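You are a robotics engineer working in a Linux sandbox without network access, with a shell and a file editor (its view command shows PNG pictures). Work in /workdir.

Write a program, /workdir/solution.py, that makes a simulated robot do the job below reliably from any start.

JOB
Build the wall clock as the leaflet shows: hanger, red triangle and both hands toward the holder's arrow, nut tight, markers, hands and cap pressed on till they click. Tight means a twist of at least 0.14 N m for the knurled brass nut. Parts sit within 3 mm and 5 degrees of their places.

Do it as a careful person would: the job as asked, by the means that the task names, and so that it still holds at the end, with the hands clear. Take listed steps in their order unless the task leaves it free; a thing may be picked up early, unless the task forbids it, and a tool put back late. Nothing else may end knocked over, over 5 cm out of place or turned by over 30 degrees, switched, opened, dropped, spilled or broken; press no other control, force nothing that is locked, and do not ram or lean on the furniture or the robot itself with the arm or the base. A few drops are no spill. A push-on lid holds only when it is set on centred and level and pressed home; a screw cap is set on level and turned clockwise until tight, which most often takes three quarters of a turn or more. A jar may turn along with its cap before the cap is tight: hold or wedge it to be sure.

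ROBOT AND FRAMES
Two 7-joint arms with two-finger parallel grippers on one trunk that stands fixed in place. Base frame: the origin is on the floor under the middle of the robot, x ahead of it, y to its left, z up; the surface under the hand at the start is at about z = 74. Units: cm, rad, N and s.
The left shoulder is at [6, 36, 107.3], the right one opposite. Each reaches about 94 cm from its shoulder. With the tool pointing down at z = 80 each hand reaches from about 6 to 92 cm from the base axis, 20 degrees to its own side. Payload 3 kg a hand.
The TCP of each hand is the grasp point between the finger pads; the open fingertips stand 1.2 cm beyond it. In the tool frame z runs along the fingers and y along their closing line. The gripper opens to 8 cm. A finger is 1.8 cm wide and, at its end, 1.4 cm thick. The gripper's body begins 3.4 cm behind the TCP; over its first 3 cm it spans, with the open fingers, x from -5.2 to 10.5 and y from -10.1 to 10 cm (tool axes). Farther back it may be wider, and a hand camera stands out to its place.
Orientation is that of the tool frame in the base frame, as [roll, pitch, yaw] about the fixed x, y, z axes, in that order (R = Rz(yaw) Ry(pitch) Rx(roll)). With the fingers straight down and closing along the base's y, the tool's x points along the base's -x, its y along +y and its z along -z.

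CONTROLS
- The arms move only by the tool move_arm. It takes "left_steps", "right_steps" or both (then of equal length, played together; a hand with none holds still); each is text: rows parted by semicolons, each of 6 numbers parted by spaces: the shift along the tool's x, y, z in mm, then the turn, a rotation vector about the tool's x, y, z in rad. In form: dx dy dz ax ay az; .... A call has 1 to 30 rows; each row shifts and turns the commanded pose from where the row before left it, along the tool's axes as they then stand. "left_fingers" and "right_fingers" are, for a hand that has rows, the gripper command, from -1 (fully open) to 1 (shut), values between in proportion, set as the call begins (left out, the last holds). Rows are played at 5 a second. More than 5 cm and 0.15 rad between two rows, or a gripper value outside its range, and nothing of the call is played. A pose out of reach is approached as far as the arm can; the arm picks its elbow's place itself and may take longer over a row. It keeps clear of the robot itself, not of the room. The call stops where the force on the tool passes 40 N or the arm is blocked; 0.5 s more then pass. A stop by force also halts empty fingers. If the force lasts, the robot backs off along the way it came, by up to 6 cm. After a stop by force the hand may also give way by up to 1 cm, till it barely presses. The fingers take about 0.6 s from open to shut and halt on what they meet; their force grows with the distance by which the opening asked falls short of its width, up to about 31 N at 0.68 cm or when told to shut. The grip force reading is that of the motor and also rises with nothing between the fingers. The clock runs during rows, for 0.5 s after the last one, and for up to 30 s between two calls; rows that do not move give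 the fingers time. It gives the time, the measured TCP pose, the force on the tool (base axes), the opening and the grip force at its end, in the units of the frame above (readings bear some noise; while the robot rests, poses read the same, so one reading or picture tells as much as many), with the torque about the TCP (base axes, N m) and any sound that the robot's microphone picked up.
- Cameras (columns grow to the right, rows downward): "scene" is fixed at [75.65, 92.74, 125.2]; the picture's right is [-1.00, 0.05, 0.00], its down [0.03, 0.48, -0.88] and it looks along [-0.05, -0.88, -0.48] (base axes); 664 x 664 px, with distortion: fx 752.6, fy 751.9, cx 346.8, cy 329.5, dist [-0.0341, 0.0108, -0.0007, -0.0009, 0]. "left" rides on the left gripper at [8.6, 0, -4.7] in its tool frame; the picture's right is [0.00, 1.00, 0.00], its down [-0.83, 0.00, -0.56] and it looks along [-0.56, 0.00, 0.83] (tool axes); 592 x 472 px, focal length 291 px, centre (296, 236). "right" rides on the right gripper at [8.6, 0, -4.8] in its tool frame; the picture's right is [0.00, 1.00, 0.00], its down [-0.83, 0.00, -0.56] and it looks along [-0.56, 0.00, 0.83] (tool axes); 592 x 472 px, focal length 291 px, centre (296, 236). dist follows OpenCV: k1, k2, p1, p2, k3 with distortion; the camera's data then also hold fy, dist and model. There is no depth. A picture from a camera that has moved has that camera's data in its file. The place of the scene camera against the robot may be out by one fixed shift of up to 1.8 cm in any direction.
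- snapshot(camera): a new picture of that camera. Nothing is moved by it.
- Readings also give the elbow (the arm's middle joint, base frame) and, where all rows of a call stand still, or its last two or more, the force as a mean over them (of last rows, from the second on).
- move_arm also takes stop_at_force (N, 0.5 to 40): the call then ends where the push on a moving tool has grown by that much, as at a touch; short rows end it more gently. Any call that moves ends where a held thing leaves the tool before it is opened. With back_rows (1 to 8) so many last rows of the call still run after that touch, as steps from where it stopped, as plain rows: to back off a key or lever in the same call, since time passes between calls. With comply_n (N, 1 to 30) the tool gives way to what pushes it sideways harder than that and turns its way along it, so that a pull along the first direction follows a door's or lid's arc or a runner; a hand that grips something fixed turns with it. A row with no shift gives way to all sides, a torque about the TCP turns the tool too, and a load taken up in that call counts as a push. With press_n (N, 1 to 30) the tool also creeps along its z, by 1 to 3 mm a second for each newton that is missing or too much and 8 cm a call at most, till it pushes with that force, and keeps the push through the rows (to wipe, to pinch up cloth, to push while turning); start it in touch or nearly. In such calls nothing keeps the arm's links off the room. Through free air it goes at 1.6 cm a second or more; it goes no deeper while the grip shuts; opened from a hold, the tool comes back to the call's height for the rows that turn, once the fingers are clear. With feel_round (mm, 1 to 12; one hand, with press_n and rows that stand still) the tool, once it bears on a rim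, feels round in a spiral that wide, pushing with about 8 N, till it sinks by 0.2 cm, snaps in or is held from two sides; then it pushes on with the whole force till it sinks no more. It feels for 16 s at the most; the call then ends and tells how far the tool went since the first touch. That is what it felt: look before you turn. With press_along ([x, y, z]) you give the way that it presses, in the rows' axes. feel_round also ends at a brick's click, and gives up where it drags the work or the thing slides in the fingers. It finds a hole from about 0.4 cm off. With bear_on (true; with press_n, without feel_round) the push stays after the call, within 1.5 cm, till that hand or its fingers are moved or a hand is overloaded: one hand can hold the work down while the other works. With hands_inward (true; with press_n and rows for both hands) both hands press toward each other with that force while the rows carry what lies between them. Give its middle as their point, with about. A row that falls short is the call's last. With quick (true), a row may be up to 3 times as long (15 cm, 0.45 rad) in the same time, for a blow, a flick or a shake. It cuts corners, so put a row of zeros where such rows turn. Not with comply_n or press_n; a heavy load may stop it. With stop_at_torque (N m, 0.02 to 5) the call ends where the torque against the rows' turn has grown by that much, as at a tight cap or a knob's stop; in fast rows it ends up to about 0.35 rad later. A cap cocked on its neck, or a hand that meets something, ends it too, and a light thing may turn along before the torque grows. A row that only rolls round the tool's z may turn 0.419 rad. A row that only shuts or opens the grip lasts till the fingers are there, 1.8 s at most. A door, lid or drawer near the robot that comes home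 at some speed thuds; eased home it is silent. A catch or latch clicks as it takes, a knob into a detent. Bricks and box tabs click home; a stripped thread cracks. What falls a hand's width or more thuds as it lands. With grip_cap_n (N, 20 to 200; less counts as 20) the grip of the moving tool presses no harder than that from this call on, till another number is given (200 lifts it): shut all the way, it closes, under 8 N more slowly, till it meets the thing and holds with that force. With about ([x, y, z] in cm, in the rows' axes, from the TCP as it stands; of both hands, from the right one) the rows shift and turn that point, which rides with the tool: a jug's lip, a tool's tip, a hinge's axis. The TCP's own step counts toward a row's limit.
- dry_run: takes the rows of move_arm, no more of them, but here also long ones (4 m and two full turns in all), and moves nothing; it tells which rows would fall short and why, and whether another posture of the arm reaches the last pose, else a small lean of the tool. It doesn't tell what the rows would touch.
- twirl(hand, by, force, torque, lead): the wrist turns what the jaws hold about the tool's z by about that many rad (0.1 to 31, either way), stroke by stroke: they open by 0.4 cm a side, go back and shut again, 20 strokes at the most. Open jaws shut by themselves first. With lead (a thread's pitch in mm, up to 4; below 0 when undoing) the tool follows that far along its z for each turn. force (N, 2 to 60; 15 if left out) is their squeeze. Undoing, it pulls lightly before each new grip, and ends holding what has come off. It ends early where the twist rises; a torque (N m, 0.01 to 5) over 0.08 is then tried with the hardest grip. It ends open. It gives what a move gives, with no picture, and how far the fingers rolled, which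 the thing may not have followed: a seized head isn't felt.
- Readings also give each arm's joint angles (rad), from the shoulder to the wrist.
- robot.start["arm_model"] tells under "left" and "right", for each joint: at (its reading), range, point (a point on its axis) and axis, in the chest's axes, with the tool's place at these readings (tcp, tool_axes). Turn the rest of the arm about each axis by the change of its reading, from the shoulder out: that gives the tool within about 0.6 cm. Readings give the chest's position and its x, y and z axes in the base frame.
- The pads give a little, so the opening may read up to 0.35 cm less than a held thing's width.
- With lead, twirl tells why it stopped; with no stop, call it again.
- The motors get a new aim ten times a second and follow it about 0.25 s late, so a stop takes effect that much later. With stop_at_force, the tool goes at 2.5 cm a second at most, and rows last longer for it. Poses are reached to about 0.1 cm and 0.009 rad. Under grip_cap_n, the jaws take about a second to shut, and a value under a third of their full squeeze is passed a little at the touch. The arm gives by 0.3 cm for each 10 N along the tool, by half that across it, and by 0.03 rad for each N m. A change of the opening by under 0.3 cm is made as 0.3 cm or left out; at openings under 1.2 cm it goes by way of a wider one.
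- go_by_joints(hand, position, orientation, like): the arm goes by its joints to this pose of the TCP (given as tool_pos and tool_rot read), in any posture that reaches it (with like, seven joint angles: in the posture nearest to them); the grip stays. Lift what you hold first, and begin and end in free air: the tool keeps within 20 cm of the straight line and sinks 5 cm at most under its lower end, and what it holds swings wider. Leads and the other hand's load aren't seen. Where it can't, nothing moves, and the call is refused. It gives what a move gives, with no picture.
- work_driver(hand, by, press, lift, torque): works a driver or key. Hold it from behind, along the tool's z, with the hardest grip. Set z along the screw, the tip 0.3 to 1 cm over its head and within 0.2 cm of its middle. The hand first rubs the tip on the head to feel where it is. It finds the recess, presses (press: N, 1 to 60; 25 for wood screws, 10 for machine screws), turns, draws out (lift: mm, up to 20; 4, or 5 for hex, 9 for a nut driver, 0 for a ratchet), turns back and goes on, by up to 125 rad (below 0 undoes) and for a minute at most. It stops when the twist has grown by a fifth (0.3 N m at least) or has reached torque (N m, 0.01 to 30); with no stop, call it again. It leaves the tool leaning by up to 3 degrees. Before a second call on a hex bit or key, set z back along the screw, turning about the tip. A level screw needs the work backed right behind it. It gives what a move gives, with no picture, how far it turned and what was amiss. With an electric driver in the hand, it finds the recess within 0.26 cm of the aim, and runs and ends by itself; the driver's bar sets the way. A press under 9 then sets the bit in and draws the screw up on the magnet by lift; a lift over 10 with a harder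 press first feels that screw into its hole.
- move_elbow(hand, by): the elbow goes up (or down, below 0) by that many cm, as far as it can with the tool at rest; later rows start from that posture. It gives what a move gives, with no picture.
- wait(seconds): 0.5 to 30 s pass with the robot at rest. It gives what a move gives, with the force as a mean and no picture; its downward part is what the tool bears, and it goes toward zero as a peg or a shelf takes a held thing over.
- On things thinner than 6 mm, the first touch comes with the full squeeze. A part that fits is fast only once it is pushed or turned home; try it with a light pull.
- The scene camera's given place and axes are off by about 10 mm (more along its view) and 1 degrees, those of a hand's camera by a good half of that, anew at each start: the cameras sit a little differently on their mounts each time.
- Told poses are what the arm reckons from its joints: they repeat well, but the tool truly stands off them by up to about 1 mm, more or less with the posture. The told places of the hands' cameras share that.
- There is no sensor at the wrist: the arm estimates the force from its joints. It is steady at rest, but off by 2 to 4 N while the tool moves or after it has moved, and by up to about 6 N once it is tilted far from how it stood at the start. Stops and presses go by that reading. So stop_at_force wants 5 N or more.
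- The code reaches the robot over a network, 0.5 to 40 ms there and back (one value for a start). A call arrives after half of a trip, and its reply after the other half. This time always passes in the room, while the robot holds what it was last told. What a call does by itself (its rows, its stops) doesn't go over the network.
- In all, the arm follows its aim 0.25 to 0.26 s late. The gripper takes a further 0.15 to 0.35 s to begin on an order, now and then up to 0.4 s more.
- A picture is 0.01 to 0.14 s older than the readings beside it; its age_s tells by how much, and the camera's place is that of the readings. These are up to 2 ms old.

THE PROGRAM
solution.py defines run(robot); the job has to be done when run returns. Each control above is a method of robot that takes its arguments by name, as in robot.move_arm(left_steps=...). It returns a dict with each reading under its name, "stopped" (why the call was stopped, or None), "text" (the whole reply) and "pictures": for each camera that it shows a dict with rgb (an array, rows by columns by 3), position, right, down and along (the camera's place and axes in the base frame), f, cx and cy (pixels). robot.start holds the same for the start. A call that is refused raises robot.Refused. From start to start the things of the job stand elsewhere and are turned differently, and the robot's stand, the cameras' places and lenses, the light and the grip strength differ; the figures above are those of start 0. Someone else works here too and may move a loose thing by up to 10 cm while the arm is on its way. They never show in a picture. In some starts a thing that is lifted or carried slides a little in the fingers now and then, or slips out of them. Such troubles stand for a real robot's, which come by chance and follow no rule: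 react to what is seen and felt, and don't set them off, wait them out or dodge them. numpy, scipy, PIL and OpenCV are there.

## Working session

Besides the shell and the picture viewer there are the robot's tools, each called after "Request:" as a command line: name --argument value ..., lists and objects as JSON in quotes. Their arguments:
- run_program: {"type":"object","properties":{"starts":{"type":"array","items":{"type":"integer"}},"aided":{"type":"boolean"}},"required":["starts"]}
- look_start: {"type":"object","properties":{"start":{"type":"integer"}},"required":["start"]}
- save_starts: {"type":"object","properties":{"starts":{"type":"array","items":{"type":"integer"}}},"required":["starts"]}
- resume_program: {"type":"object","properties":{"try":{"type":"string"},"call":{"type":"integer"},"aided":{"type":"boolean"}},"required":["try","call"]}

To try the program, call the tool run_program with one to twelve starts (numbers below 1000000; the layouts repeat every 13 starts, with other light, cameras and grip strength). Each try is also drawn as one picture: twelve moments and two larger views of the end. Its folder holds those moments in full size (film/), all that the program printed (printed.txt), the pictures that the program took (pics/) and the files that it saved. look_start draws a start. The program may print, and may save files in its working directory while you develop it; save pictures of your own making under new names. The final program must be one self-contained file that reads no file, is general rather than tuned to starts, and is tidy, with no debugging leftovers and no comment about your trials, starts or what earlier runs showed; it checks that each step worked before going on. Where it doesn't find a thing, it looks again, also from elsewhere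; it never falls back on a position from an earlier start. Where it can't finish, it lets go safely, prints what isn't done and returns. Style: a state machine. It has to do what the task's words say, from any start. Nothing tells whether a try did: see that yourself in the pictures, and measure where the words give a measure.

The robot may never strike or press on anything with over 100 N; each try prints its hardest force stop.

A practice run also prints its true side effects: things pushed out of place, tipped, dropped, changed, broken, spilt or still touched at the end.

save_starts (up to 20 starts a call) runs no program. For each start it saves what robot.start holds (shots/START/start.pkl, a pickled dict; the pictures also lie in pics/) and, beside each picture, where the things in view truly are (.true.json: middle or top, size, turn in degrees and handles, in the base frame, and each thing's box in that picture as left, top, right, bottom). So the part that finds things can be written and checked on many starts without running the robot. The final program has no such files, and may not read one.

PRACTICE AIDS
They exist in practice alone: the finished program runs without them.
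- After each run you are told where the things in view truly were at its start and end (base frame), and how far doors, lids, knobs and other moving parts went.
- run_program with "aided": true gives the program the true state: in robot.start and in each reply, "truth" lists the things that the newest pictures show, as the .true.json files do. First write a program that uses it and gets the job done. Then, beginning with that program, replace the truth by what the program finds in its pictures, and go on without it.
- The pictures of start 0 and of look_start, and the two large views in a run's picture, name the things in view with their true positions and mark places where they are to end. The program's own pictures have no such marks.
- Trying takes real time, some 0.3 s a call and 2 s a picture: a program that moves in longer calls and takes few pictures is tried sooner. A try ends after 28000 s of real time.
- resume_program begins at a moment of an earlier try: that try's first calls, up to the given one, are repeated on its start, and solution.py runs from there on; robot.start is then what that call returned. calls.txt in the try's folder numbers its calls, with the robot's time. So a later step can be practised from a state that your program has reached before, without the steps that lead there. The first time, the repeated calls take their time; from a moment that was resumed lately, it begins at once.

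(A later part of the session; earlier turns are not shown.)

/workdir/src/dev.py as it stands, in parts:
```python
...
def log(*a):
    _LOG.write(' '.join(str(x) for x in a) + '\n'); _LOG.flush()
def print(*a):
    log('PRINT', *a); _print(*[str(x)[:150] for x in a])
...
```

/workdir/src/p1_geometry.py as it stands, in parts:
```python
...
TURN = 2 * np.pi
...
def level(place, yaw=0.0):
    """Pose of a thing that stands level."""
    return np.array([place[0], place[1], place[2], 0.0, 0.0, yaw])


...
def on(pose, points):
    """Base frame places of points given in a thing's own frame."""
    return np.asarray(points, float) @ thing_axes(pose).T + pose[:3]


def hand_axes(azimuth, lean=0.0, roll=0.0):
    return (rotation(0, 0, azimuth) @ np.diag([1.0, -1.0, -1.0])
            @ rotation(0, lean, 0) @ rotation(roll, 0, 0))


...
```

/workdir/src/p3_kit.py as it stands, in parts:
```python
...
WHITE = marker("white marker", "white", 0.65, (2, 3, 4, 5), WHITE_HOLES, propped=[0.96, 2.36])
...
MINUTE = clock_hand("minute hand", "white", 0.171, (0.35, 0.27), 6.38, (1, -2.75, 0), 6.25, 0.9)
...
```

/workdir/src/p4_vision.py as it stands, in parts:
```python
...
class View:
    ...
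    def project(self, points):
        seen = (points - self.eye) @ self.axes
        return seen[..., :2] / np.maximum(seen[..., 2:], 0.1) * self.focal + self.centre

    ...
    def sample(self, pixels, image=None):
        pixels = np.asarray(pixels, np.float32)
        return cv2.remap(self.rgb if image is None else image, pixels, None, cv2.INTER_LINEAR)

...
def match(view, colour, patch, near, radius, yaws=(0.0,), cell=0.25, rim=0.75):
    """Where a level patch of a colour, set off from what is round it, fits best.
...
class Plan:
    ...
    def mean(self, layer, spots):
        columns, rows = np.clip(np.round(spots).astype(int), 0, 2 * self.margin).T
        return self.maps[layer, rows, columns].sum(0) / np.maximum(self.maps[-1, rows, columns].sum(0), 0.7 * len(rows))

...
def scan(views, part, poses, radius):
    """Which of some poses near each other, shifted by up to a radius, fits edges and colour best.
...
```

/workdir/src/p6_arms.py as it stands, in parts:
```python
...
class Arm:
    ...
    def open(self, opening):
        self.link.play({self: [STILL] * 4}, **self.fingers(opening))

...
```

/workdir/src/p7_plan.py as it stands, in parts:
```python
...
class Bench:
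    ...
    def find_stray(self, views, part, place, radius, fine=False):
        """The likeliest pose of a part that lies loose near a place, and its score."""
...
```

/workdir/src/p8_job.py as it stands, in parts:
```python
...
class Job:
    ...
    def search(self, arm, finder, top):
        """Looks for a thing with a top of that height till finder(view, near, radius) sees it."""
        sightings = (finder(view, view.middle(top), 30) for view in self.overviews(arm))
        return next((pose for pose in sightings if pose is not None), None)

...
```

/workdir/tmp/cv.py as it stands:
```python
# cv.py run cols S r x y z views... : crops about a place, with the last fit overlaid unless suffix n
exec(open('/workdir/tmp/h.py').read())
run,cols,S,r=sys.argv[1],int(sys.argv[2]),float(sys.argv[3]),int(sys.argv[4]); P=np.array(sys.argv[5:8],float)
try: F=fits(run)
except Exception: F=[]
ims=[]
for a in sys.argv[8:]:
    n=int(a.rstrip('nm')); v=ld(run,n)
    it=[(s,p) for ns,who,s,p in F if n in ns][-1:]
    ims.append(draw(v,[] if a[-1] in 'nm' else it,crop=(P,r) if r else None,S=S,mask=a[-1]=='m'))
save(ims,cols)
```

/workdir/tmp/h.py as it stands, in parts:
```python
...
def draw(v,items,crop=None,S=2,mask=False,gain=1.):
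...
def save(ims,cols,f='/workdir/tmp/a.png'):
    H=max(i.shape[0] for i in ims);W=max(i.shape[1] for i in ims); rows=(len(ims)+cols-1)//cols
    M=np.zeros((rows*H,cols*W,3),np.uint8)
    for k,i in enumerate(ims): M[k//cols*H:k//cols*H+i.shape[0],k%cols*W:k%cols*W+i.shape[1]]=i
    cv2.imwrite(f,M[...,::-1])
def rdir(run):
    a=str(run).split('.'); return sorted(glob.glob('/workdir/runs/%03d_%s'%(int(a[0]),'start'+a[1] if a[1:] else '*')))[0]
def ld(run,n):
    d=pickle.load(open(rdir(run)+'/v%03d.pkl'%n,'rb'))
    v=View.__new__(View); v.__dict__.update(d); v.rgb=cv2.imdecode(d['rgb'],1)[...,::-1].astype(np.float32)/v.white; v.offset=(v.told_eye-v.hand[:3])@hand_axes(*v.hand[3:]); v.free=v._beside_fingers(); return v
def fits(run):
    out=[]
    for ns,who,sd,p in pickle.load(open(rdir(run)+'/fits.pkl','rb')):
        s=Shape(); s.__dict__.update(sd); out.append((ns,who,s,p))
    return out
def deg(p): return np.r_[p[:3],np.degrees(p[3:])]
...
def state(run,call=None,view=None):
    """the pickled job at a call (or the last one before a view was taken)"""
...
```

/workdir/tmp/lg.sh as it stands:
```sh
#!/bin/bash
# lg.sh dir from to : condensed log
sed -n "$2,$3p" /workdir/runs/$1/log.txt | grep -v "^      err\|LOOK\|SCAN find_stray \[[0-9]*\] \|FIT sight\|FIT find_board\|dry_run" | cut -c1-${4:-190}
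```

View /workdir/tmp/b.png

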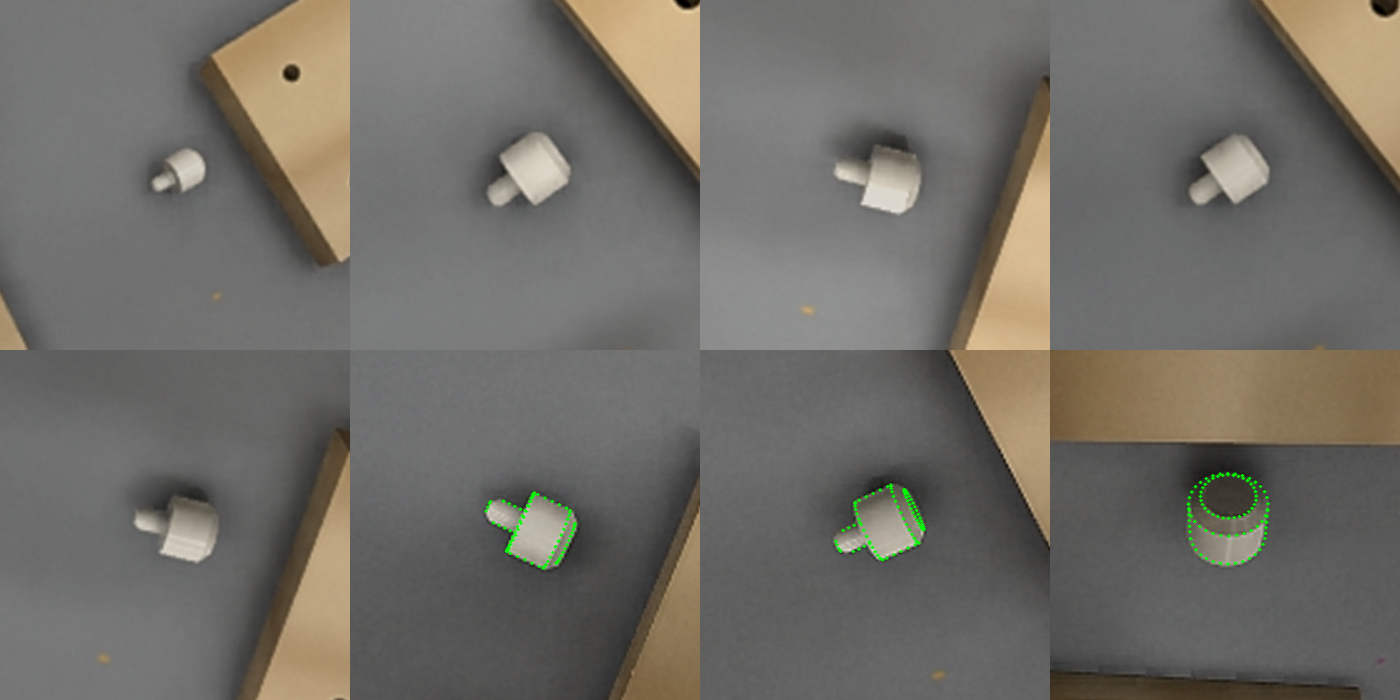

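View /workdir/tmp/a.png

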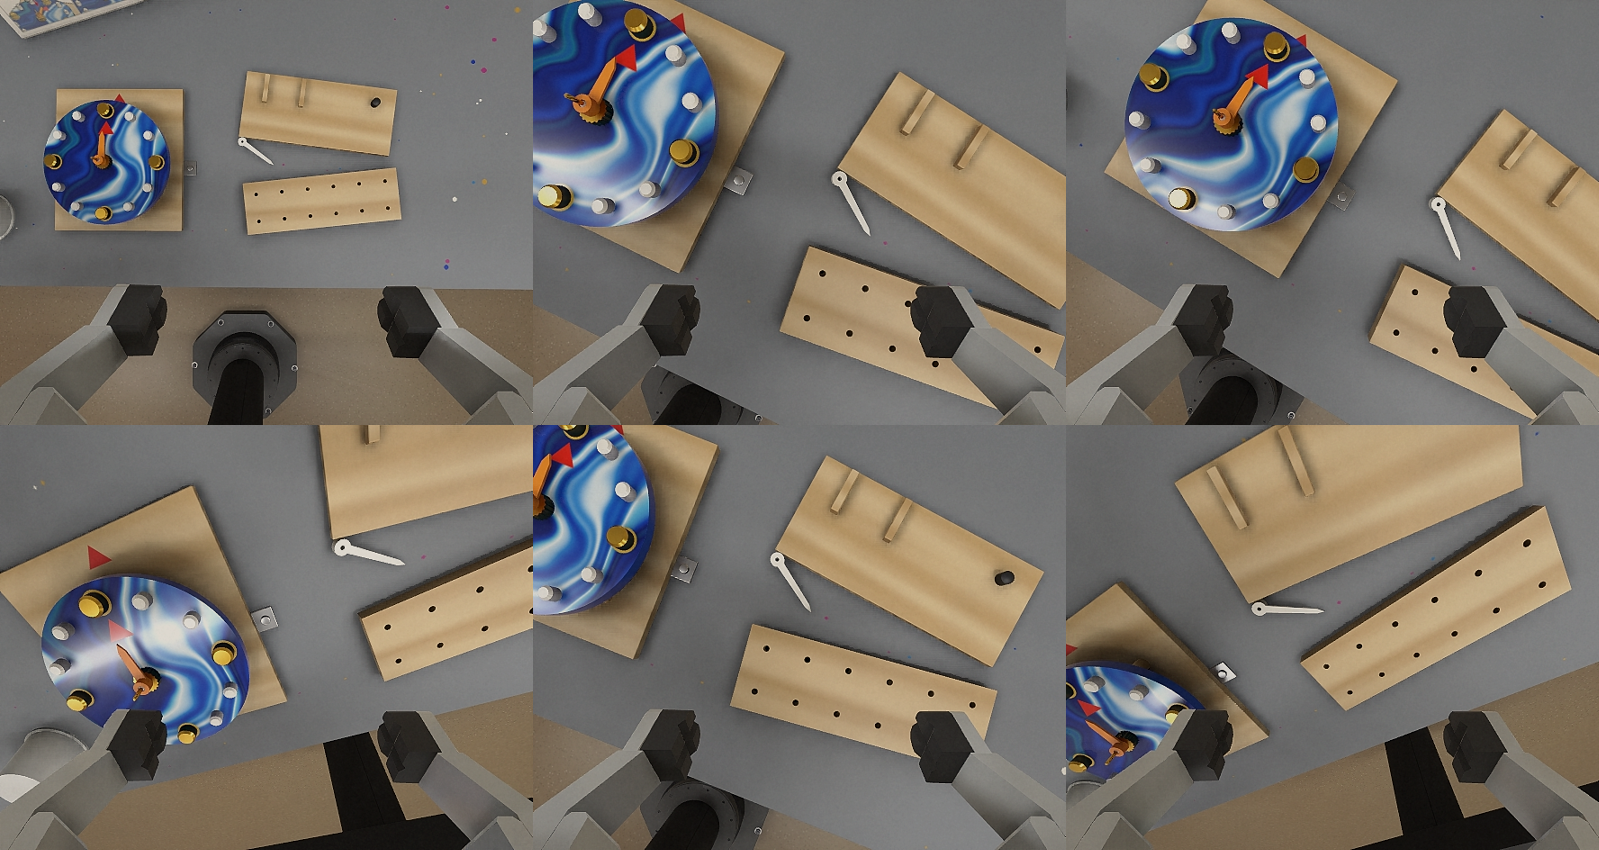

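```bash
cd /workdir && cat > tmp/b7.py <<'EOF'
exec(open('tmp/h.py').read())
P=np.r_[67.19,-2.88,0.65,np.radians([89.23,11.75,-82.5])]
ims=[]
for n in (159,160,238,239,242,243):
    v=ld('33.14',n); p,s=scan([v],WHITE,[P],0.6); print(n,deg(p-P),s,deg(v.hand), 'skin',v.sample(v.project(on(P,WHITE.skin))[None])[0].mean(0))
    ims.append(draw(v,[(WHITE.shape,P)],crop=(P,50),S=3))
save(ims,6)
b=state('33.14',view=281).bench
for n in (281,282,283,284):
    v=ld('33.14',n)
    best=scan([v],MINUTE,[level((77,-3,0),y) for y in np.arange(0,TURN,.03)],2.5); print(n,deg(best[0]),best[1],v.sample(v.project(on(best[0],MINUTE.skin))[None])[0].mean(0))
    best=scan([v],MINUTE,[level((77,-3,0),y) for y in np.arange(0,TURN,.2)],2.5); print(n,deg(best[0]),best[1])
    r=b.find_stray([v],MINUTE,np.array([77,-3,0.]),3.3); print('   ',deg(r[0]),r[1])
# brightness of white markers in stock against the table
for r in ('30.17','31.14','33.15','31.16','31.18','31.19','31.21'):
    b=state(r,view=100).bench
    for ns,who,sh,p in fits(r):
        if who=='find_board' and abs(np.abs(sh.points[:,1]).max()-4.2)<.1:
            v=ld(r,ns[0]); px=v.project(np.array([on(q,(0,0,1)) for q in b.stock[WHITE]])); c=v.sample(px[None])[0]
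            tb=v.sample(v.project(np.array([[x,y,0] for x in (55,70,90) for y in (-45,-38)]))[None])[0]
            print(r,v.white,c.min(1).min().round(2),c.mean(0),tb.mean(1)); break
EOF
python tmp/b7.py
```

```text
159 [0.062 0.062 0.    0.    0.    0.   ] 0.5257804989814758 [ 63.6    -1.07    6.604 -32.888  34.492  -0.091] skin [1.572 1.519 1.409]
160 [0.062 0.062 0.    0.    0.    0.   ] 0.491853266954422 [66.54  -3.64   7.964 19.137  5.901 -0.206] skin [1.382 1.333 1.238]
238 [0.062 0.062 0.    0.    0.    0.   ] 0.5447487831115723 [ 63.34   -0.59    7.244 -32.086  34.091  -0.378] skin [1.433 1.383 1.281]
239 [0.    0.062 0.    0.    0.    0.   ] 0.46676012873649597 [66.25  -2.91   8.574 18.965  6.016 -0.607] skin [1.271 1.223 1.129]
242 [0. 0. 0. 0. 0. 0.] 0.5919132828712463 [63.382 -5.291  6.6   28.19  34.607  0.091] skin [1.372 1.322 1.231]
243 [-0.062  0.     0.     0.     0.     0.   ] 0.46315380930900574 [ 66.602  -2.861   7.88  -23.377   5.959  -0.023] skin [1.136 1.086 0.995]
281 [ 77.352  -5.461   0.      0.      0.    233.767] 0.613705039024353 [1.513 1.462 1.367]
281 [ 77.352  -5.461   0.      0.      0.    240.642] 0.552556037902832
    [ 80.383  -5.091   1.5   -90.      0.      0.   ] 0.6987690329551697
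282 [ 77.372  -5.51    0.      0.      0.    233.767] 0.643338680267334 [1.652 1.61  1.531]
282 [ 77.372  -5.51    0.      0.      0.    229.183] 0.5696721076965332
    [  77.179   -5.241    1.601 -129.083  125.367   45.837] 0.5707657933235168
283 [ 77.243  -5.515   0.      0.      0.    237.205] 0.6179651618003845 [1.692 1.657 1.582]
283 [ 77.243  -5.515   0.      0.      0.    229.183] 0.5856427550315857
    [  77.469   -5.347    1.601 -151.417   97.223   57.296] 0.6275405287742615
284 [ 77.374  -5.43    0.      0.      0.    237.205] 0.5648329854011536 [1.577 1.533 1.443]
284 [ 77.374  -5.43    0.      0.      0.    229.183] 0.5563101768493652
    [  77.19    -6.348    0.7    -63.64   -63.64  -135.   ] 0.6198790669441223
30.17 [130. 135. 135.] 1.88 [1.961 1.888 1.883] [1.404 1.373 1.279 1.255 1.176 1.155]
31.14 [150. 153. 160.] 1.41 [1.545 1.508 1.43 ] [0.985 0.975 0.909 0.914 0.88  0.882]
33.15 [120. 118. 115.] 1.59 [1.852 1.819 1.737] [1.106 1.091 1.006 1.001 0.967 0.944]
31.16 [131. 130. 126.] 1.62 [1.886 1.867 1.8  ] [1.23  1.23  1.126 1.12  1.059 1.037]
31.18 [122. 122. 121.] 1.53 [1.734 1.704 1.622] [1.043 1.025 0.94  0.932 0.885 0.873]
31.19 [108. 105. 105.] 1.96 [2.199 2.152 2.058] [1.352 1.339 1.137 1.185 1.058 1.047]
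31.21 [118. 116. 115.] 1.57 [1.818 1.76  1.68 ] [1.104 1.11  0.998 1.013 0.946 0.935]
```

View /workdir/tmp/a.png

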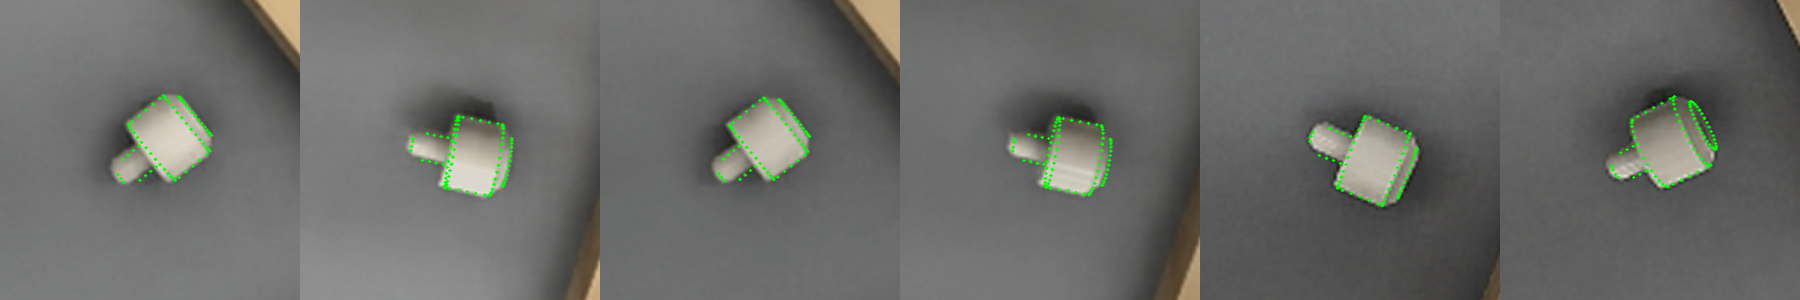

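```bash
cd /workdir && grep -n "PRINT" runs/033_start15/log.txt | cut -c1-80; n=$(grep -n "PRINT dial" runs/033_start15/log.txt | cut -d: -f1); tmp/lg.sh 033_start15 $((n-32)) $((n+22)) 210;  n=$(grep -n "PRINT nut: the right" runs/033_start15/log.txt | cut -d: -f1); tmp/lg.sh 033_start15 $((n-22)) $((n+14)) 230
```

```text
292:PRINT dial: the hands were stopped: stopped in row 5 (right hand): the force
402:PRINT nut: the nut is no longer where it was
416:PRINT nut: the right arm fell short
1106:PRINT white marker: the right arm was stopped: stopped in row 12 (right han
1157:PRINT white marker: the white marker is no longer where it was
1526:PRINT the clock is built
   #153 l 4 [77.75 23.98  2.65] F [-3.1  0.8 -0.8] tz 0.19 op 8.0 0.0
   #153 r 4 [67.67  5.2   2.55] F [ 0.8 -2.2 -0.3] tz 0.14 op 1.33 0.1
   #154 l 8 [77.38 23.09  2.96] F [-1.9  3.4 -3.4] tz 0.1 op 8.0 0.1 stop_at_force=14
   #154 r 8 [68.04  6.11  2.84] F [-0.2 -4.  -1.3] tz 0.09 op 1.33 0.1 stop_at_force=14
   #155 l 7 [76.3  23.69  2.99] F [ 2.3  4.1 -4.3] tz 0.11 op 8.0 0.1 stop_at_force=14
   #155 r 7 [69.3   5.6   2.91] F [-2.  -5.7 -1.9] tz -0.03 op 1.33 0.1 stop_at_force=14
   #156 l 9 [76.59 24.31  2.68] F [-0.9  0.6 -2.8] tz 0.18 op 8.0 0.1 stop_at_force=14
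   #156 r 9 [68.83  4.74  2.47] F [-0.3 -2.1 -0.1] tz -0.02 op 1.33 0.0 stop_at_force=14
   #159 l 5 [77.84 24.05  2.59] F [-1.9 -0.2 -1.7] tz 0.09 op 8.0 0.1
   #159 r 5 [67.66  5.17  2.56] F [ 1.1 -2.   0.3] tz 0.01 op 1.33 0.0
   #160 l 8 [77.23 23.11  2.91] F [ 0.   2.6 -3.7] tz 0.1 op 8.0 0.0 stop_at_force=14
   #160 r 8 [68.06  6.13  2.76] F [-0.3 -3.5 -1.7] tz 0.06 op 1.33 0.0 stop_at_force=14
   #161 l 7 [76.29 23.59  3.07] F [ 1.3  1.4 -2.4] tz -0.09 op 8.0 0.0 stop_at_force=14
   #161 r 7 [69.26  5.57  2.93] F [-1.6 -4.6 -1.4] tz -0.09 op 1.33 0.0 stop_at_force=14
   #162 l 9 [76.58 24.39  2.6 ] F [ 0.2 -0.7  0. ] tz 0.02 op 8.0 0.1 stop_at_force=14
   #162 r 9 [68.89  4.73  2.56] F [ 0.6 -1.9  0.2] tz 0.01 op 1.33 0.2 stop_at_force=14
   #165 l 5 [77.87 24.    2.65] F [-3.3  1.   0.5] tz 0.01 op 8.0 0.1
   #165 r 5 [67.59  5.18  2.59] F [ 2.  -3.2  0.6] tz 0.17 op 1.33 0.1
   #166 l 8 [77.34 23.35  2.44] F [-1.6 -0.3  0. ] tz -0.09 op 8.0 0.0 stop_at_force=14 STOP stopped in row 5 (right hand): the force on the tool passed its limit at 40 N (the readings are from after the stop);
   #166 r 8 [67.83  5.95  2.38] F [ 0.2 -3.4  1.5] tz 0.04 op 1.33 0.3 stop_at_force=14 STOP stopped in row 5 (right hand): the force on the tool passed its limit at 40 N (the readings are from after the stop);
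PRINT dial: the hands were stopped: stopped in row 5 (right hand): the force on the tool passed its limit at 40 N (the readings are from after the stop); the commanded pose is now the measured one
STATE recover dial call 166 t 275.0
   #167 l 7 [78.27 25.03  9.54] F [-0.9  0.1 -1.8] tz -0.05 op 8.0 0.1
   #168 r 7 [66.97  4.25  9.34] F [-0.6 -2.5 -0.3] tz 0.04 op 1.33 0.1
STATE lift_dial dial call 168 t 278.9
STATE check_dial dial call 168 t 278.9
   #169 r 21 [ 49.88 -49.93  27.89] F [ 0.8 -2.3 -0.8] tz 0.12 op 1.33 0.1
   #170 l 8 [72.93 14.73 16.45] F [-1.5  0.6 -0.5] tz 0.11 op 8.0 0.0
   FIT check_dial [67] [72.99 14.89  4.33  0.03  0.16 -9.06] d [ 0.01 -0.07  0.03  0.03  0.16  0.08] 0.98 T dial [73.0, 14.9, 77.8] -99.0 0
STATE turn_dial dial call 171 t 285.8
   #172 l 8 [77.42 24.43  7.49] F [-1.1 -0.9 -0.9] tz 0.1 op 8.0 0.0 left=-1.0
   #174 l 11 [77.28 24.55  2.59] F [-1.3  0.5 -0.1] tz 0.04 op 8.0 0.1 stop_at_force=12
   #175 r 20 [68.17  4.46  7.32] F [ 0.6 -2.1 -0.3] tz 0.03 op 1.33 0.2 right=0.68
   #177 r 11 [68.16  4.56  2.44] F [-0.4 -2.8  0.5] tz 0.02 op 1.33 0.0 stop_at_force=12
   GRASP right [ 85.2  -15.5    2.36  16.67  20.05  -0.  ] lean after 0.35 w 2.2 3.5 [0. 0. 2.] cpu 0.5
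STATE pick_part nut call 217 t 359.6
   #218 r 14 [ 85.16 -15.48   7.28] F [-0.2 -1.8 -0.7] tz -0.05 op 3.47 0.0 right=0.12
   MOVED knurled brass nut [80.5, -22.8, 75.2] -80.0 0
   FIT pick_part [83] [ 85.27 -15.46   0.84   0.     0.   -88.33] d [ 0.07  0.03 -0.    0.    0.    0.  ] 0.24 
   SCAN pick_part [83] [ 84.13 -16.56   0.84   0.     0.   -88.33] 0.00 
PRINT nut: the nut is no longer where it was
STATE recover nut call 219 t 363.6
   #220 r 7 [ 83.96 -15.8   14.65] F [-0.1 -0.6 -0.7] tz 0.0 op 3.47 0.0
STATE find_part nut call 220 t 365.6
   #221 r 12 [61.27 -9.87 35.13] F [ 0.3 -1.2 -1.8] tz 0.12 op 7.98 0.0 right=-1.0
   #223 r 11 [ 77.76 -17.39  17.14] F [ 0.5 -2.  -0.8] tz 0.16 op 7.98 0.1 right=-1.0
   #225 r 7 [ 77.65 -17.93  16.2 ] F [ 2.  -1.6 -1.5] tz 0.11 op 7.98 0.0 right=-1.0 SHORT right hand out of reach, approached as far as the arm can: row 2 (row 2: joint 3, 7 at its end (1 is at the sh
PRINT nut: the right arm fell short
STATE recover nut call 225 t 374.2
   #226 r 2 [ 77.64 -17.93  16.2 ] F [ 2.  -1.6 -1.3] tz 0.11 op 7.98 0.0
   #227 go_by_joints None
STATE find_part nut call 227 t 380.8
   #228 r 30 [61.31 -9.93 35.11] F [-0.4 -3.3 -0.7] tz 0.22 op 7.98 0.1 right=-1.0
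   #229 r 1 [61.31 -9.94 35.11] F [-0.4 -3.3 -0.8] tz 0.22 op 7.98 0.2 right=-1.0
   #231 r 11 [ 77.84 -17.25  17.16] F [ 0.4 -2.9 -0.4] tz 0.28 op 7.98 0.1 right=-1.0
```

```bash
cd /workdir && grep -n "PRINT" runs/033_start16/log.txt | cut -c1-80; n=$(grep -n "PRINT white" runs/033_start16/log.txt | head -1| cut -d: -f1); tmp/lg.sh 033_start16 $((n-105)) $((n-60)) 170; grep -n "STOP.*limit" runs/033_start16/log.txt | cut -c1-200;  grep -n "STATE\|GRASP\|MOVED" runs/033_start16/log.txt | tail -22 | cut -c1-130
```

```text
1120:PRINT white marker: the white marker does not go on
1195:PRINT white marker: the white marker does not go on
1270:PRINT white marker: the white marker does not go on
1736:PRINT white marker: the white marker is nowhere in sight
1823:PRINT white marker: the white marker is not in the fingers
1828:PRINT not done: white marker, pressing the white markers, hour hand, minute
   #576 r 4 [66.31 18.94  7.37] F [ 2.1  1.5 -1.3] tz -0.05 op 1.18 25.8
   MOVED small white marker [66.3, 18.9, 79.6] -76.0 0
   MEAS [142] [ 66.46  18.99   5.71   0.17   0.07 -77.86] d [0.04 0.01 0.   0.   0.   0.  ] 0.86 T marker [66.3, 18.9, 79.6] -76.0 0
   #578 r 3 [66.33 18.94  7.17] F [ 1.7  0.4 -1.3] tz 0.2 op 1.18 26.0
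STATE fit_part white marker call 578 t 932.1
   #579 r 9 [66.3  18.92  6.35] F [0.7 0.3 1.1] tz 0.23 op 1.18 26.3 stop_at_force=6
   #580 r 4 [66.3  18.93  6.23] F [ 0.2 -0.7 -1.2] tz 0.26 op 2.18 0.1 right=0.45
   #581 r 4 [66.3  18.95  9.51] F [ 1.6 -0.7 -0.4] tz 0.21 op 2.18 0.0
STATE check_part white marker call 581 t 937.4
   MOVED small white marker [66.3, 18.9, 78.6] -76.0 0
   SCAN find_on_seat [143] [66.28 18.82  4.45  0.    0.   -0.44] 0.61 T marker [66.3, 18.9, 78.6] -76.0 0
   FIT find_on_seat [143] [66.3  18.88  4.53 -0.93  0.57 -0.44] d [ 0.02  0.06  0.08 -0.93  0.57  0.  ] 0.81 T marker [66.3, 18.9, 78.6] -76.0 0
STATE find_part white marker call 582 t 937.4
   GRASP right [ 65.03 -23.05   3.12  18.01  20.05  -0.  ] lean after 0.35 w 1.3 2.6 [0. 0. 2.] cpu 0.8
STATE pick_part white marker call 583 t 937.4
   #584 r 15 [ 64.91 -23.09   8.05] F [ 0.9 -0.1 -1.3] tz -0.04 op 2.58 0.0 right=0.35
   FIT pick_part [144] [ 65.09 -22.87   1.48   0.     0.   258.01] d [0.06 0.18 0.01 0.   0.   0.  ] 0.81 
   #586 r 4 [ 65.09 -22.83   5.14] F [ 0.7 -1.3 -1.7] tz 0.14 op 2.58 0.0
   FIT pick_part [144, 145] [ 65.11 -22.86   1.48   0.     0.   258.01] d [0.01 0.01 0.   0.   0.   0.  ] 0.79 
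   #588 r 7 [ 65.07 -22.76   3.14] F [ 2.  -0.4 -1. ] tz 0.11 op 2.58 0.0 stop_at_force=12
   #589 r 8 [ 65.05 -22.84   3.14] F [ 1.4  0.3 -1. ] tz -0.02 op 1.18 26.1 grip_cap_n=200 right=1.0
   #590 r 4 [ 65.05 -22.8    5.12] F [ 1.5 -0.3 -1.7] tz -0.15 op 1.18 25.9
STATE carry_part white marker call 590 t 949.0
   #592 r 24 [66.2  11.08  9.06] F [ 1.9 -1.1 -0.5] tz 0.16 op 1.18 26.4
   MEAS [146] [ 66.44  11.21   7.4    2.95  -2.62 -82.29] d [ 0.18  0.16  0.    2.34 -3.09  0.  ] 0.90 
   #594 r 5 [66.08 11.09  7.39] F [ 0.6 -1.2 -2.7] tz 0.07 op 1.18 25.9
   MEAS [147] [ 66.24  11.11   5.72   0.27  -0.06 -81.9 ] d [-0.   -0.03  0.    0.    0.    0.  ] 0.87 
   #596 r 3 [66.07 11.07  7.17] F [ 1.9 -0.8 -2.6] tz 0.12 op 1.18 25.9
1822:   #913 r 8 [ 67.15 -30.43   1.5 ] F [-0.5 -0.8 -0.9] tz 0.18 op 1.95 0.2 grip_cap_n=200 right=1.0 STOP stopped in row 1 (right hand): the force on the tool passed its limit at 40 N (the readings
1037:STATE pick_part white marker call 583 t 937.4
1048:STATE carry_part white marker call 590 t 949.0
1061:STATE fit_part white marker call 596 t 957.1
1121:STATE recover white marker call 625 t 986.6
1123:STATE carry_part white marker call 626 t 987.7
1136:STATE fit_part white marker call 632 t 991.9
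1196:STATE recover white marker call 661 t 1022.2
1198:STATE carry_part white marker call 662 t 1023.3
1211:STATE fit_part white marker call 668 t 1027.4
1271:STATE recover white marker call 697 t 1057.5
1273:STATE lay_down white marker call 698 t 1058.6
1280:STATE find_part white marker call 703 t 1071.3
1737:STATE recover white marker call 878 t 1403.3
1738:STATE find_part white marker call 878 t 1403.3
1766:   GRASP right [ 67.07 -30.43   1.38   0.   -27.54  -0.  ] lean after 2.66 w 1.3 2.6 [0. 0. 2.] cpu 0.9
1767:STATE pick_part white marker call 888 t 1421.3
1779:STATE carry_part white marker call 895 t 1433.0
1780:STATE lay_down white marker call 895 t 1433.0
1787:STATE find_part white marker call 900 t 1443.1
1811:   GRASP right [ 67.28 -30.44   1.38  -0.   -27.54  -0.  ] lean after 2.66 w 1.3 2.6 [0. 0. 2.] cpu 0.9
1812:STATE pick_part white marker call 907 t 1452.7
1824:STATE recover white marker call 913 t 1461.5
```

```bash
cd /workdir && tmp/lg.sh 033_start16 1061 1092 150; tmp/lg.sh 033_start16 1273 1300 150; tmp/lg.sh 033_start16 1758 1824 150; python tmp/cv.py 33.16 4 2.2 80 66.2 11.1 5.5 146 147 148 149 152 155 156 165
```

```text
STATE fit_part white marker call 596 t 957.1
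   #597 r 9 [66.12 11.07  6.96] F [ 1.2 -0.7 -2.8] tz 0.31 op 1.18 26.5 stop_at_force=6 STOP stopped in row 6 (right hand): the force on the tool chan
   #598 r 2 [66.09 11.06  7.35] F [ 2.3 -0.3 -2.5] tz 0.18 op 1.18 26.3
   MEAS [148] [ 66.22  11.1    5.62   0.27  -0.06 -81.9 ] d [0.01 0.04 0.   0.   0.   0.  ] 0.84 
   #600 r 3 [66.19 11.03  7.23] F [ 1.1  0.3 -2.4] tz 0.18 op 1.18 26.4
   #601 r 9 [66.19 11.07  6.95] F [ 1.9 -0.8 -1.5] tz 0.16 op 1.18 26.1 stop_at_force=6 STOP stopped in row 7 (right hand): the force on the tool chan
   #602 r 2 [66.16 11.09  7.34] F [ 0.3 -1.  -2.4] tz 0.03 op 1.18 25.9
   MEAS [149] [ 66.27  11.1    5.61  -0.05   0.64 -81.85] d [-0.   -0.02  0.    0.    0.    0.  ] 0.86 
   #604 r 3 [66.19 11.06  7.2 ] F [ 0.7  0.2 -2.8] tz 0.18 op 1.18 25.8
   #605 r 9 [66.23 11.05  6.94] F [ 1.  -1.2 -0.9] tz 0.17 op 1.18 26.2 stop_at_force=6 STOP stopped in row 6 (right hand): the force on the tool chan
   #606 r 2 [66.2  11.06  7.36] F [ 0.4 -0.3 -1.1] tz 0.03 op 1.18 26.1
   MEAS [150] [ 66.34  11.1    5.63   0.28   0.02 -81.89] d [0.01 0.02 0.   0.   0.   0.  ] 0.76 
   #608 r 3 [66.06 11.12  7.19] F [ 1.4 -0.9 -1.2] tz 0.2 op 1.18 25.8
   #609 r 9 [66.08 11.08  6.94] F [ 1.8  0.4 -0.8] tz 0.29 op 1.18 25.8 stop_at_force=6 STOP stopped in row 6 (right hand): the force on the tool chan
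   #610 r 2 [66.06 11.1   7.32] F [ 1.5 -0.2 -1.2] tz 0.26 op 1.18 25.8
   MEAS [151] [ 66.18  11.13   5.59   0.19  -0.04 -81.92] d [-0.02 -0.01  0.    0.    0.    0.  ] 0.77 
   #612 r 3 [66.08 11.07  7.23] F [ 1.3 -0.9 -1.3] tz 0.27 op 1.18 26.4
STATE lay_down white marker call 698 t 1058.6
   #700 r 28 [ 65.52 -29.86   4.04] F [ 0.2  1.1 -2.4] tz -0.17 op 1.16 25.7
   #701 r 14 [ 65.58 -29.88   2.8 ] F [ 1.   1.1 -1.9] tz 0.09 op 1.16 26.1 stop_at_force=6 STOP stopped in row 14 (right hand): the force on the tool
   #702 r 4 [ 65.59 -29.88   2.8 ] F [ 1.1  0.8 -2.2] tz 0.11 op 2.16 0.0 right=0.45
   #703 r 4 [ 65.58 -29.88   6.73] F [ 1.2 -0.9 -0.7] tz -0.06 op 2.16 0.0
STATE find_part white marker call 703 t 1071.3
   #704 r 14 [61.3  -9.94 35.27] F [ 0.5  0.2 -1.6] tz -0.09 op 8.0 0.0 right=-1.0
   #706 r 11 [ 58.48 -30.75  17.2 ] F [ 0.9  0.1 -1.2] tz 0.01 op 8.0 0.1 right=-1.0
   #708 r 7 [ 62.43 -30.95   7.47] F [ 1.2 -0.6 -0.3] tz 0.09 op 8.0 0.0 right=-1.0
   #884 r 7 [ 62.43 -30.93   7.52] F [ 1.5 -0.8 -0.7] tz 0.06 op 8.0 0.0 right=-1.0
   #886 r 13 [ 66.28 -29.97   8.88] F [ 1.3 -1.2 -0.9] tz 0.1 op 8.0 0.1 right=-1.0
   SCAN find_stray [260, 261] [ 66.85 -30.39   1.    -0.   179.94   0.  ] 0.53 
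   MEAS [260, 261] [ 66.81 -30.43   1.    -0.   179.94   0.  ] d [-0.04 -0.04  0.    0.    0.    0.  ] 0.61 
   GRASP right [ 67.07 -30.43   1.38   0.   -27.54  -0.  ] lean after 2.66 w 1.3 2.6 [0. 0. 2.] cpu 0.9
STATE pick_part white marker call 888 t 1421.3
   #889 r 14 [ 67.   -30.4    6.36] F [-0.2 -0.7 -0.6] tz 0.02 op 2.6 0.1 right=0.35
   FIT pick_part [262] [ 66.75 -30.43   1.01  -0.   179.94   0.  ] d [-0.07 -0.    0.01  0.    0.    0.  ] 0.40 
   SCAN pick_part [262] [ 66.69 -30.43   1.    -0.   179.94   0.  ] 0.32 
   #891 r 5 [ 66.93 -30.36   3.31] F [ 0.9  0.  -0.6] tz 0.28 op 2.6 0.0
   FIT pick_part [262, 263] [ 66.61 -30.41   0.99  -0.   179.94   0.  ] d [-0.08  0.02 -0.01  0.    0.    0.  ] 0.46 
   #893 r 6 [ 66.75 -30.35   1.5 ] F [-1.  -2.   3.7] tz 0.34 op 2.6 0.0 stop_at_force=12
   #894 r 8 [ 66.78 -30.4    1.5 ] F [-0.1 -2.5  2.3] tz 0.38 op 1.38 26.4 grip_cap_n=200 right=1.0
   #895 r 4 [ 66.75 -30.33   3.4 ] F [-2.3  0.1  0.6] tz 0.14 op 1.38 25.6
STATE carry_part white marker call 895 t 1433.0
STATE lay_down white marker call 895 t 1433.0
   #897 r 14 [ 65.57 -29.97   2.77] F [ 2.   0.3 -1. ] tz 0.02 op 1.38 25.4
   #898 r 14 [ 65.6  -29.97   1.51] F [2.1 0.8 2.8] tz 0.01 op 1.38 26.0 stop_at_force=6
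   #899 r 4 [ 65.58 -29.98   1.54] F [ 1.3 -0.1 -0.9] tz 0.05 op 2.18 0.1 right=0.45
   #900 r 4 [ 65.54 -29.94   5.33] F [ 0.2  0.1 -1.9] tz 0.07 op 2.18 0.0
STATE find_part white marker call 900 t 1443.1
   #901 r 9 [ 58.51 -30.76  17.23] F [ 1.1  0.2 -1.1] tz -0.05 op 8.0 0.0 right=-1.0
   #903 r 7 [ 62.53 -30.84   7.54] F [ 0.1  0.7 -0.5] tz -0.07 op 8.0 0.0 right=-1.0
   #905 r 13 [ 66.35 -29.86   8.84] F [ 0.4  0.5 -1. ] tz 0.01 op 8.0 0.0 right=-1.0
   SCAN find_stray [265, 266] [ 66.96 -30.45   1.    -0.   179.94   0.  ] 0.49 
   MEAS [265, 266] [ 67.02 -30.44   1.    -0.   179.94   0.  ] d [0.06 0.   0.   0.   0.   0.  ] 0.62 
   GRASP right [ 67.28 -30.44   1.38  -0.   -27.54  -0.  ] lean after 2.66 w 1.3 2.6 [0. 0. 2.] cpu 0.9
STATE pick_part white marker call 907 t 1452.7
   #908 r 14 [ 67.22 -30.42   6.33] F [ 0.4 -1.  -0.1] tz 0.12 op 2.58 0.1 right=0.35
   FIT pick_part [267] [ 66.94 -30.45   1.01  -0.   179.94   0.  ] d [-0.08 -0.01  0.01  0.    0.    0.  ] 0.43 
   SCAN pick_part [267] [ 67.02 -30.38   1.    -0.   179.94   0.  ] 0.28 
   #910 r 4 [ 67.19 -30.28   3.44] F [-0.8  0.9  0.3] tz 0.46 op 2.58 0.1
   FIT pick_part [267, 268] [ 66.95 -30.43   1.02  -0.   179.94   0.  ] d [-0.07 -0.05  0.02  0.    0.    0.  ] 0.45 
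   #912 r 7 [ 67.12 -30.38   1.5 ] F [-0.8  1.7  4. ] tz 0.18 op 2.57 0.0 stop_at_force=12
   #913 r 8 [ 67.15 -30.43   1.5 ] F [-0.5 -0.8 -0.9] tz 0.18 op 1.95 0.2 grip_cap_n=200 right=1.0 STOP stopped in row 1 (right hand): the force on th
PRINT white marker: the white marker is not in the fingers
STATE recover white marker call 913 t 1461.5
```

View /workdir/tmp/a.png

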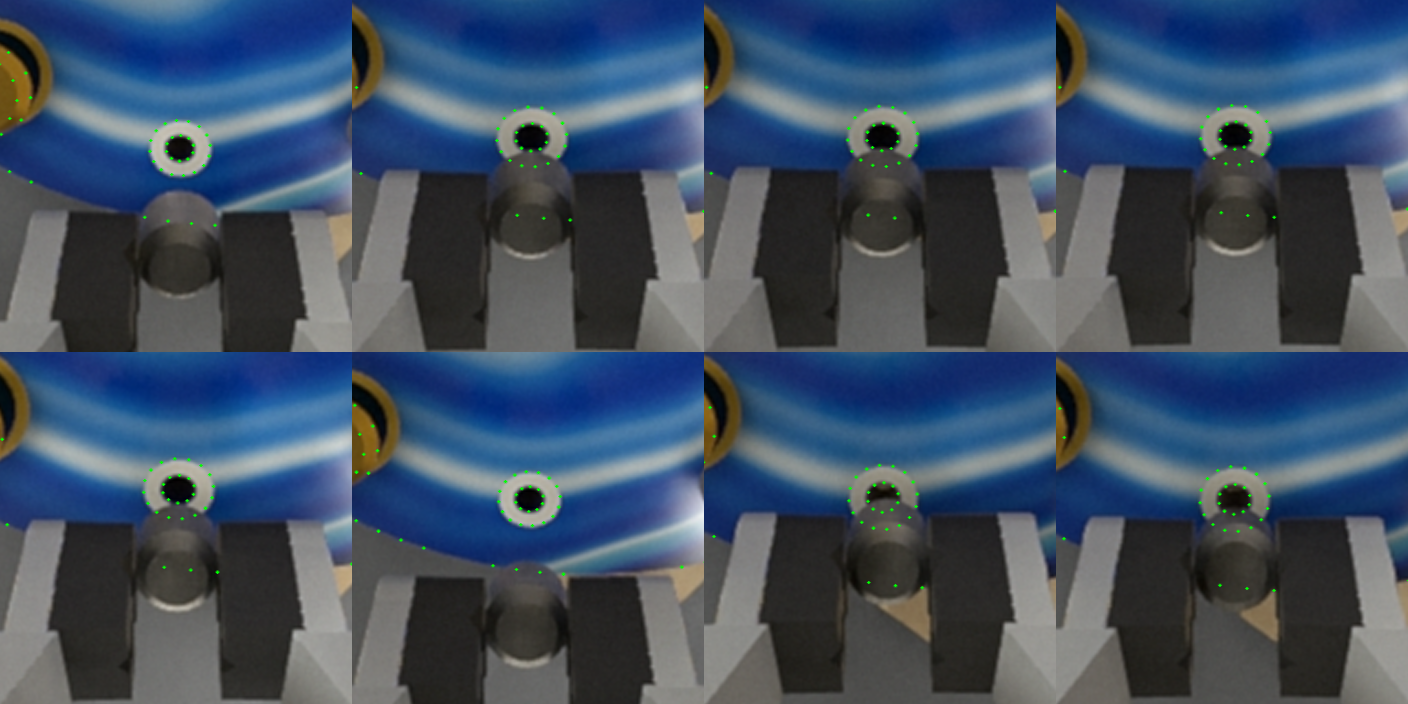

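```bash
cd /workdir && cat > tmp/b8.py <<'EOF'
import glob,re,sys
import numpy as np
# in-hand measurements against truth
for d in sorted(glob.glob('/workdir/runs/'+sys.argv[1]+'*')):
    st=''
    for l in open(d+'/log.txt'):
        if l.startswith('STATE'): st=l[6:].split(' call')[0]
        m=re.match(r'\s+MEAS \[(\d+)\] \[(.*?)\] d \[(.*?)\] (\S+) ?(T (\w+) \[(.*?)\] (\S+) (\d+))?',l)
        if m:
            p=np.array(m[2].split(),float); dd=np.array(m[3].split(),float)
            tt=int(m[9]) if m[5] and m[6] in st else -1
            if tt>2 or np.hypot(*p[3:5])>2 or np.hypot(*dd[:2])>0.15: print(d[-11:],st[:22],m[1],p,'d',dd[:2],m[4],(m[7],tt) if tt>=0 else '')
EOF
python tmp/b8.py 033 | head -60
```

```text
033_start14 carry_part nut 66 [ 7.315e+01  1.523e+01  9.700e+00  2.000e-02  1.600e-01 -6.765e+01] d [0.19 0.11] 0.95 
033_start14 carry_part gold marker 100 [ 7.299e+01  7.230e+00  7.140e+00  4.000e-02 -2.000e-02  2.821e+01] d [0.14 0.1 ] 0.81 ('72.9, 7.2, 81.1', 5)
033_start14 carry_part gold marker 101 [ 7.288e+01  7.240e+00  5.720e+00  6.000e-02 -7.000e-02  2.873e+01] d [ 0.04 -0.01] 0.82 ('72.7, 7.2, 79.6', 5)
033_start14 fit_part gold marker 102 [ 7.274e+01  7.100e+00  5.580e+00  6.000e-02 -7.000e-02  2.873e+01] d [ 0.   -0.01] 0.85 ('72.6, 7.1, 79.6', 5)
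033_start14 fit_part gold marker 103 [ 7.282e+01  7.240e+00  5.560e+00  6.000e-02 -7.000e-02  2.861e+01] d [-0.03  0.04] 0.88 ('72.7, 7.2, 79.6', 5)
033_start14 carry_part white marke 143 [ 7.694e+01  8.160e+00  5.710e+00  5.000e-02 -3.920e+00 -5.776e+01] d [ 0.05 -0.  ] 0.92 ('76.9, 8.2, 79.9', 2)
033_start15 carry_part gold marker 121 [ 7.259e+01  7.160e+00  7.140e+00 -2.500e-01 -3.000e-02 -8.714e+01] d [-0.08  0.04] 0.85 ('72.6, 7.1, 81.3', 3)
033_start15 carry_part gold marker 122 [ 7.26e+01  7.18e+00  5.72e+00 -3.00e-01 -6.00e-02 -8.67e+01] d [0.01 0.02] 0.90 ('72.6, 7.1, 79.9', 3)
033_start15 carry_part white marke 157 [ 68.81   8.26   7.38   0.46   0.39 -70.17] d [-0.11  0.04] 0.84 ('68.9, 8.2, 81.5', 3)
033_start15 carry_part white marke 158 [ 69.03   8.31   5.73   0.25   0.11 -70.12] d [-0.03 -0.02] 0.77 ('69.1, 8.3, 79.9', 3)
033_start15 fit_part white marker 159 [ 69.     8.27   5.41   0.33  -0.19 -70.16] d [-0.04 -0.03] 0.85 ('69.1, 8.3, 79.6', 3)
033_start15 fit_part white marker 160 [ 69.04   8.3    5.4    0.33  -0.19 -70.16] d [0.03 0.02] 0.87 ('69.1, 8.3, 79.5', 3)
033_start15 fit_part white marker 161 [ 69.11   8.22   5.46   0.32   0.5  -70.08] d [0.01 0.01] 0.92 ('69.1, 8.2, 79.6', 3)
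033_start16 carry_part washer 69 [ 7.313e+01  1.511e+01  9.530e+00 -4.000e-01  6.000e-02 -8.253e+01] d [0.11 0.11] 0.87 
033_start16 carry_part white marke 146 [ 66.44  11.21   7.4    2.95  -2.62 -82.29] d [0.18 0.16] 0.90 
033_start16 carry_part white marke 155 [ 66.08  11.05   7.24  -5.42   7.83 -81.71] d [-0.13 -0.13] 0.81 
033_start19 fit_part movement 32 [73.05 14.72  1.91 -2.97 -0.35  0.2 ] d [ 0.02 -0.16] 0.78 ('74.2, 14.9, 79.3', 3)
033_start19 carry_part red spacer 48 [72.8  14.82  9.64  1.81  5.62 37.2 ] d [-0.18 -0.16] 0.71 ('73.0, 15.0, 84.2', 5)
033_start19 carry_part red spacer 49 [73.02 14.95  8.1   3.7   3.03 37.32] d [0.02 0.01] 0.81 ('73.2, 15.1, 82.6', 6)
```

```bash
cd /workdir && cat > tmp/b9.py <<'EOF'
exec(open('tmp/h.py').read())
import re
L=open(rdir('33.16')+'/log.txt').read()
ims=[];ims2=[]
for n in (142,146,147,155,156):
    m=re.search(r'MEAS \[%d\] \[(.*?)\]'%n,L); p=np.array(m[1].split(),float); p[3:]=np.radians(p[3:]); v=ld('33.16',n)
    ims.append(draw(v,[(WHITE.shape,p)],crop=(on(p,(0,0,.4)),36),S=4.5,gain=1.8)); ims2.append(draw(v,[],crop=(on(p,(0,0,.4)),36),S=4.5,gain=1.8))
    print(n,deg(v.hand),(p[:3]-v.hand[:3])@hand_axes(*v.hand[3:]))
save(ims+ims2,5)
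EOF
python tmp/b9.py
```

```text
142 [66.38  18.9    7.395 42.284 20.283 -0.023] [-0.472 -0.013  1.622]
146 [66.27  11.04   9.085 37.529 19.996  0.492] [-0.352 -0.016  1.665]
147 [66.15  11.05   7.415 38.102 16.329 -0.091] [-0.373  0.006  1.657]
155 [66.16  11.09   9.015 38.216 15.814  0.206] [-0.568 -0.012  1.684]
156 [66.14  10.87   7.505 38.102 25.439 -0.091] [-0.562 -0.036  1.687]
```

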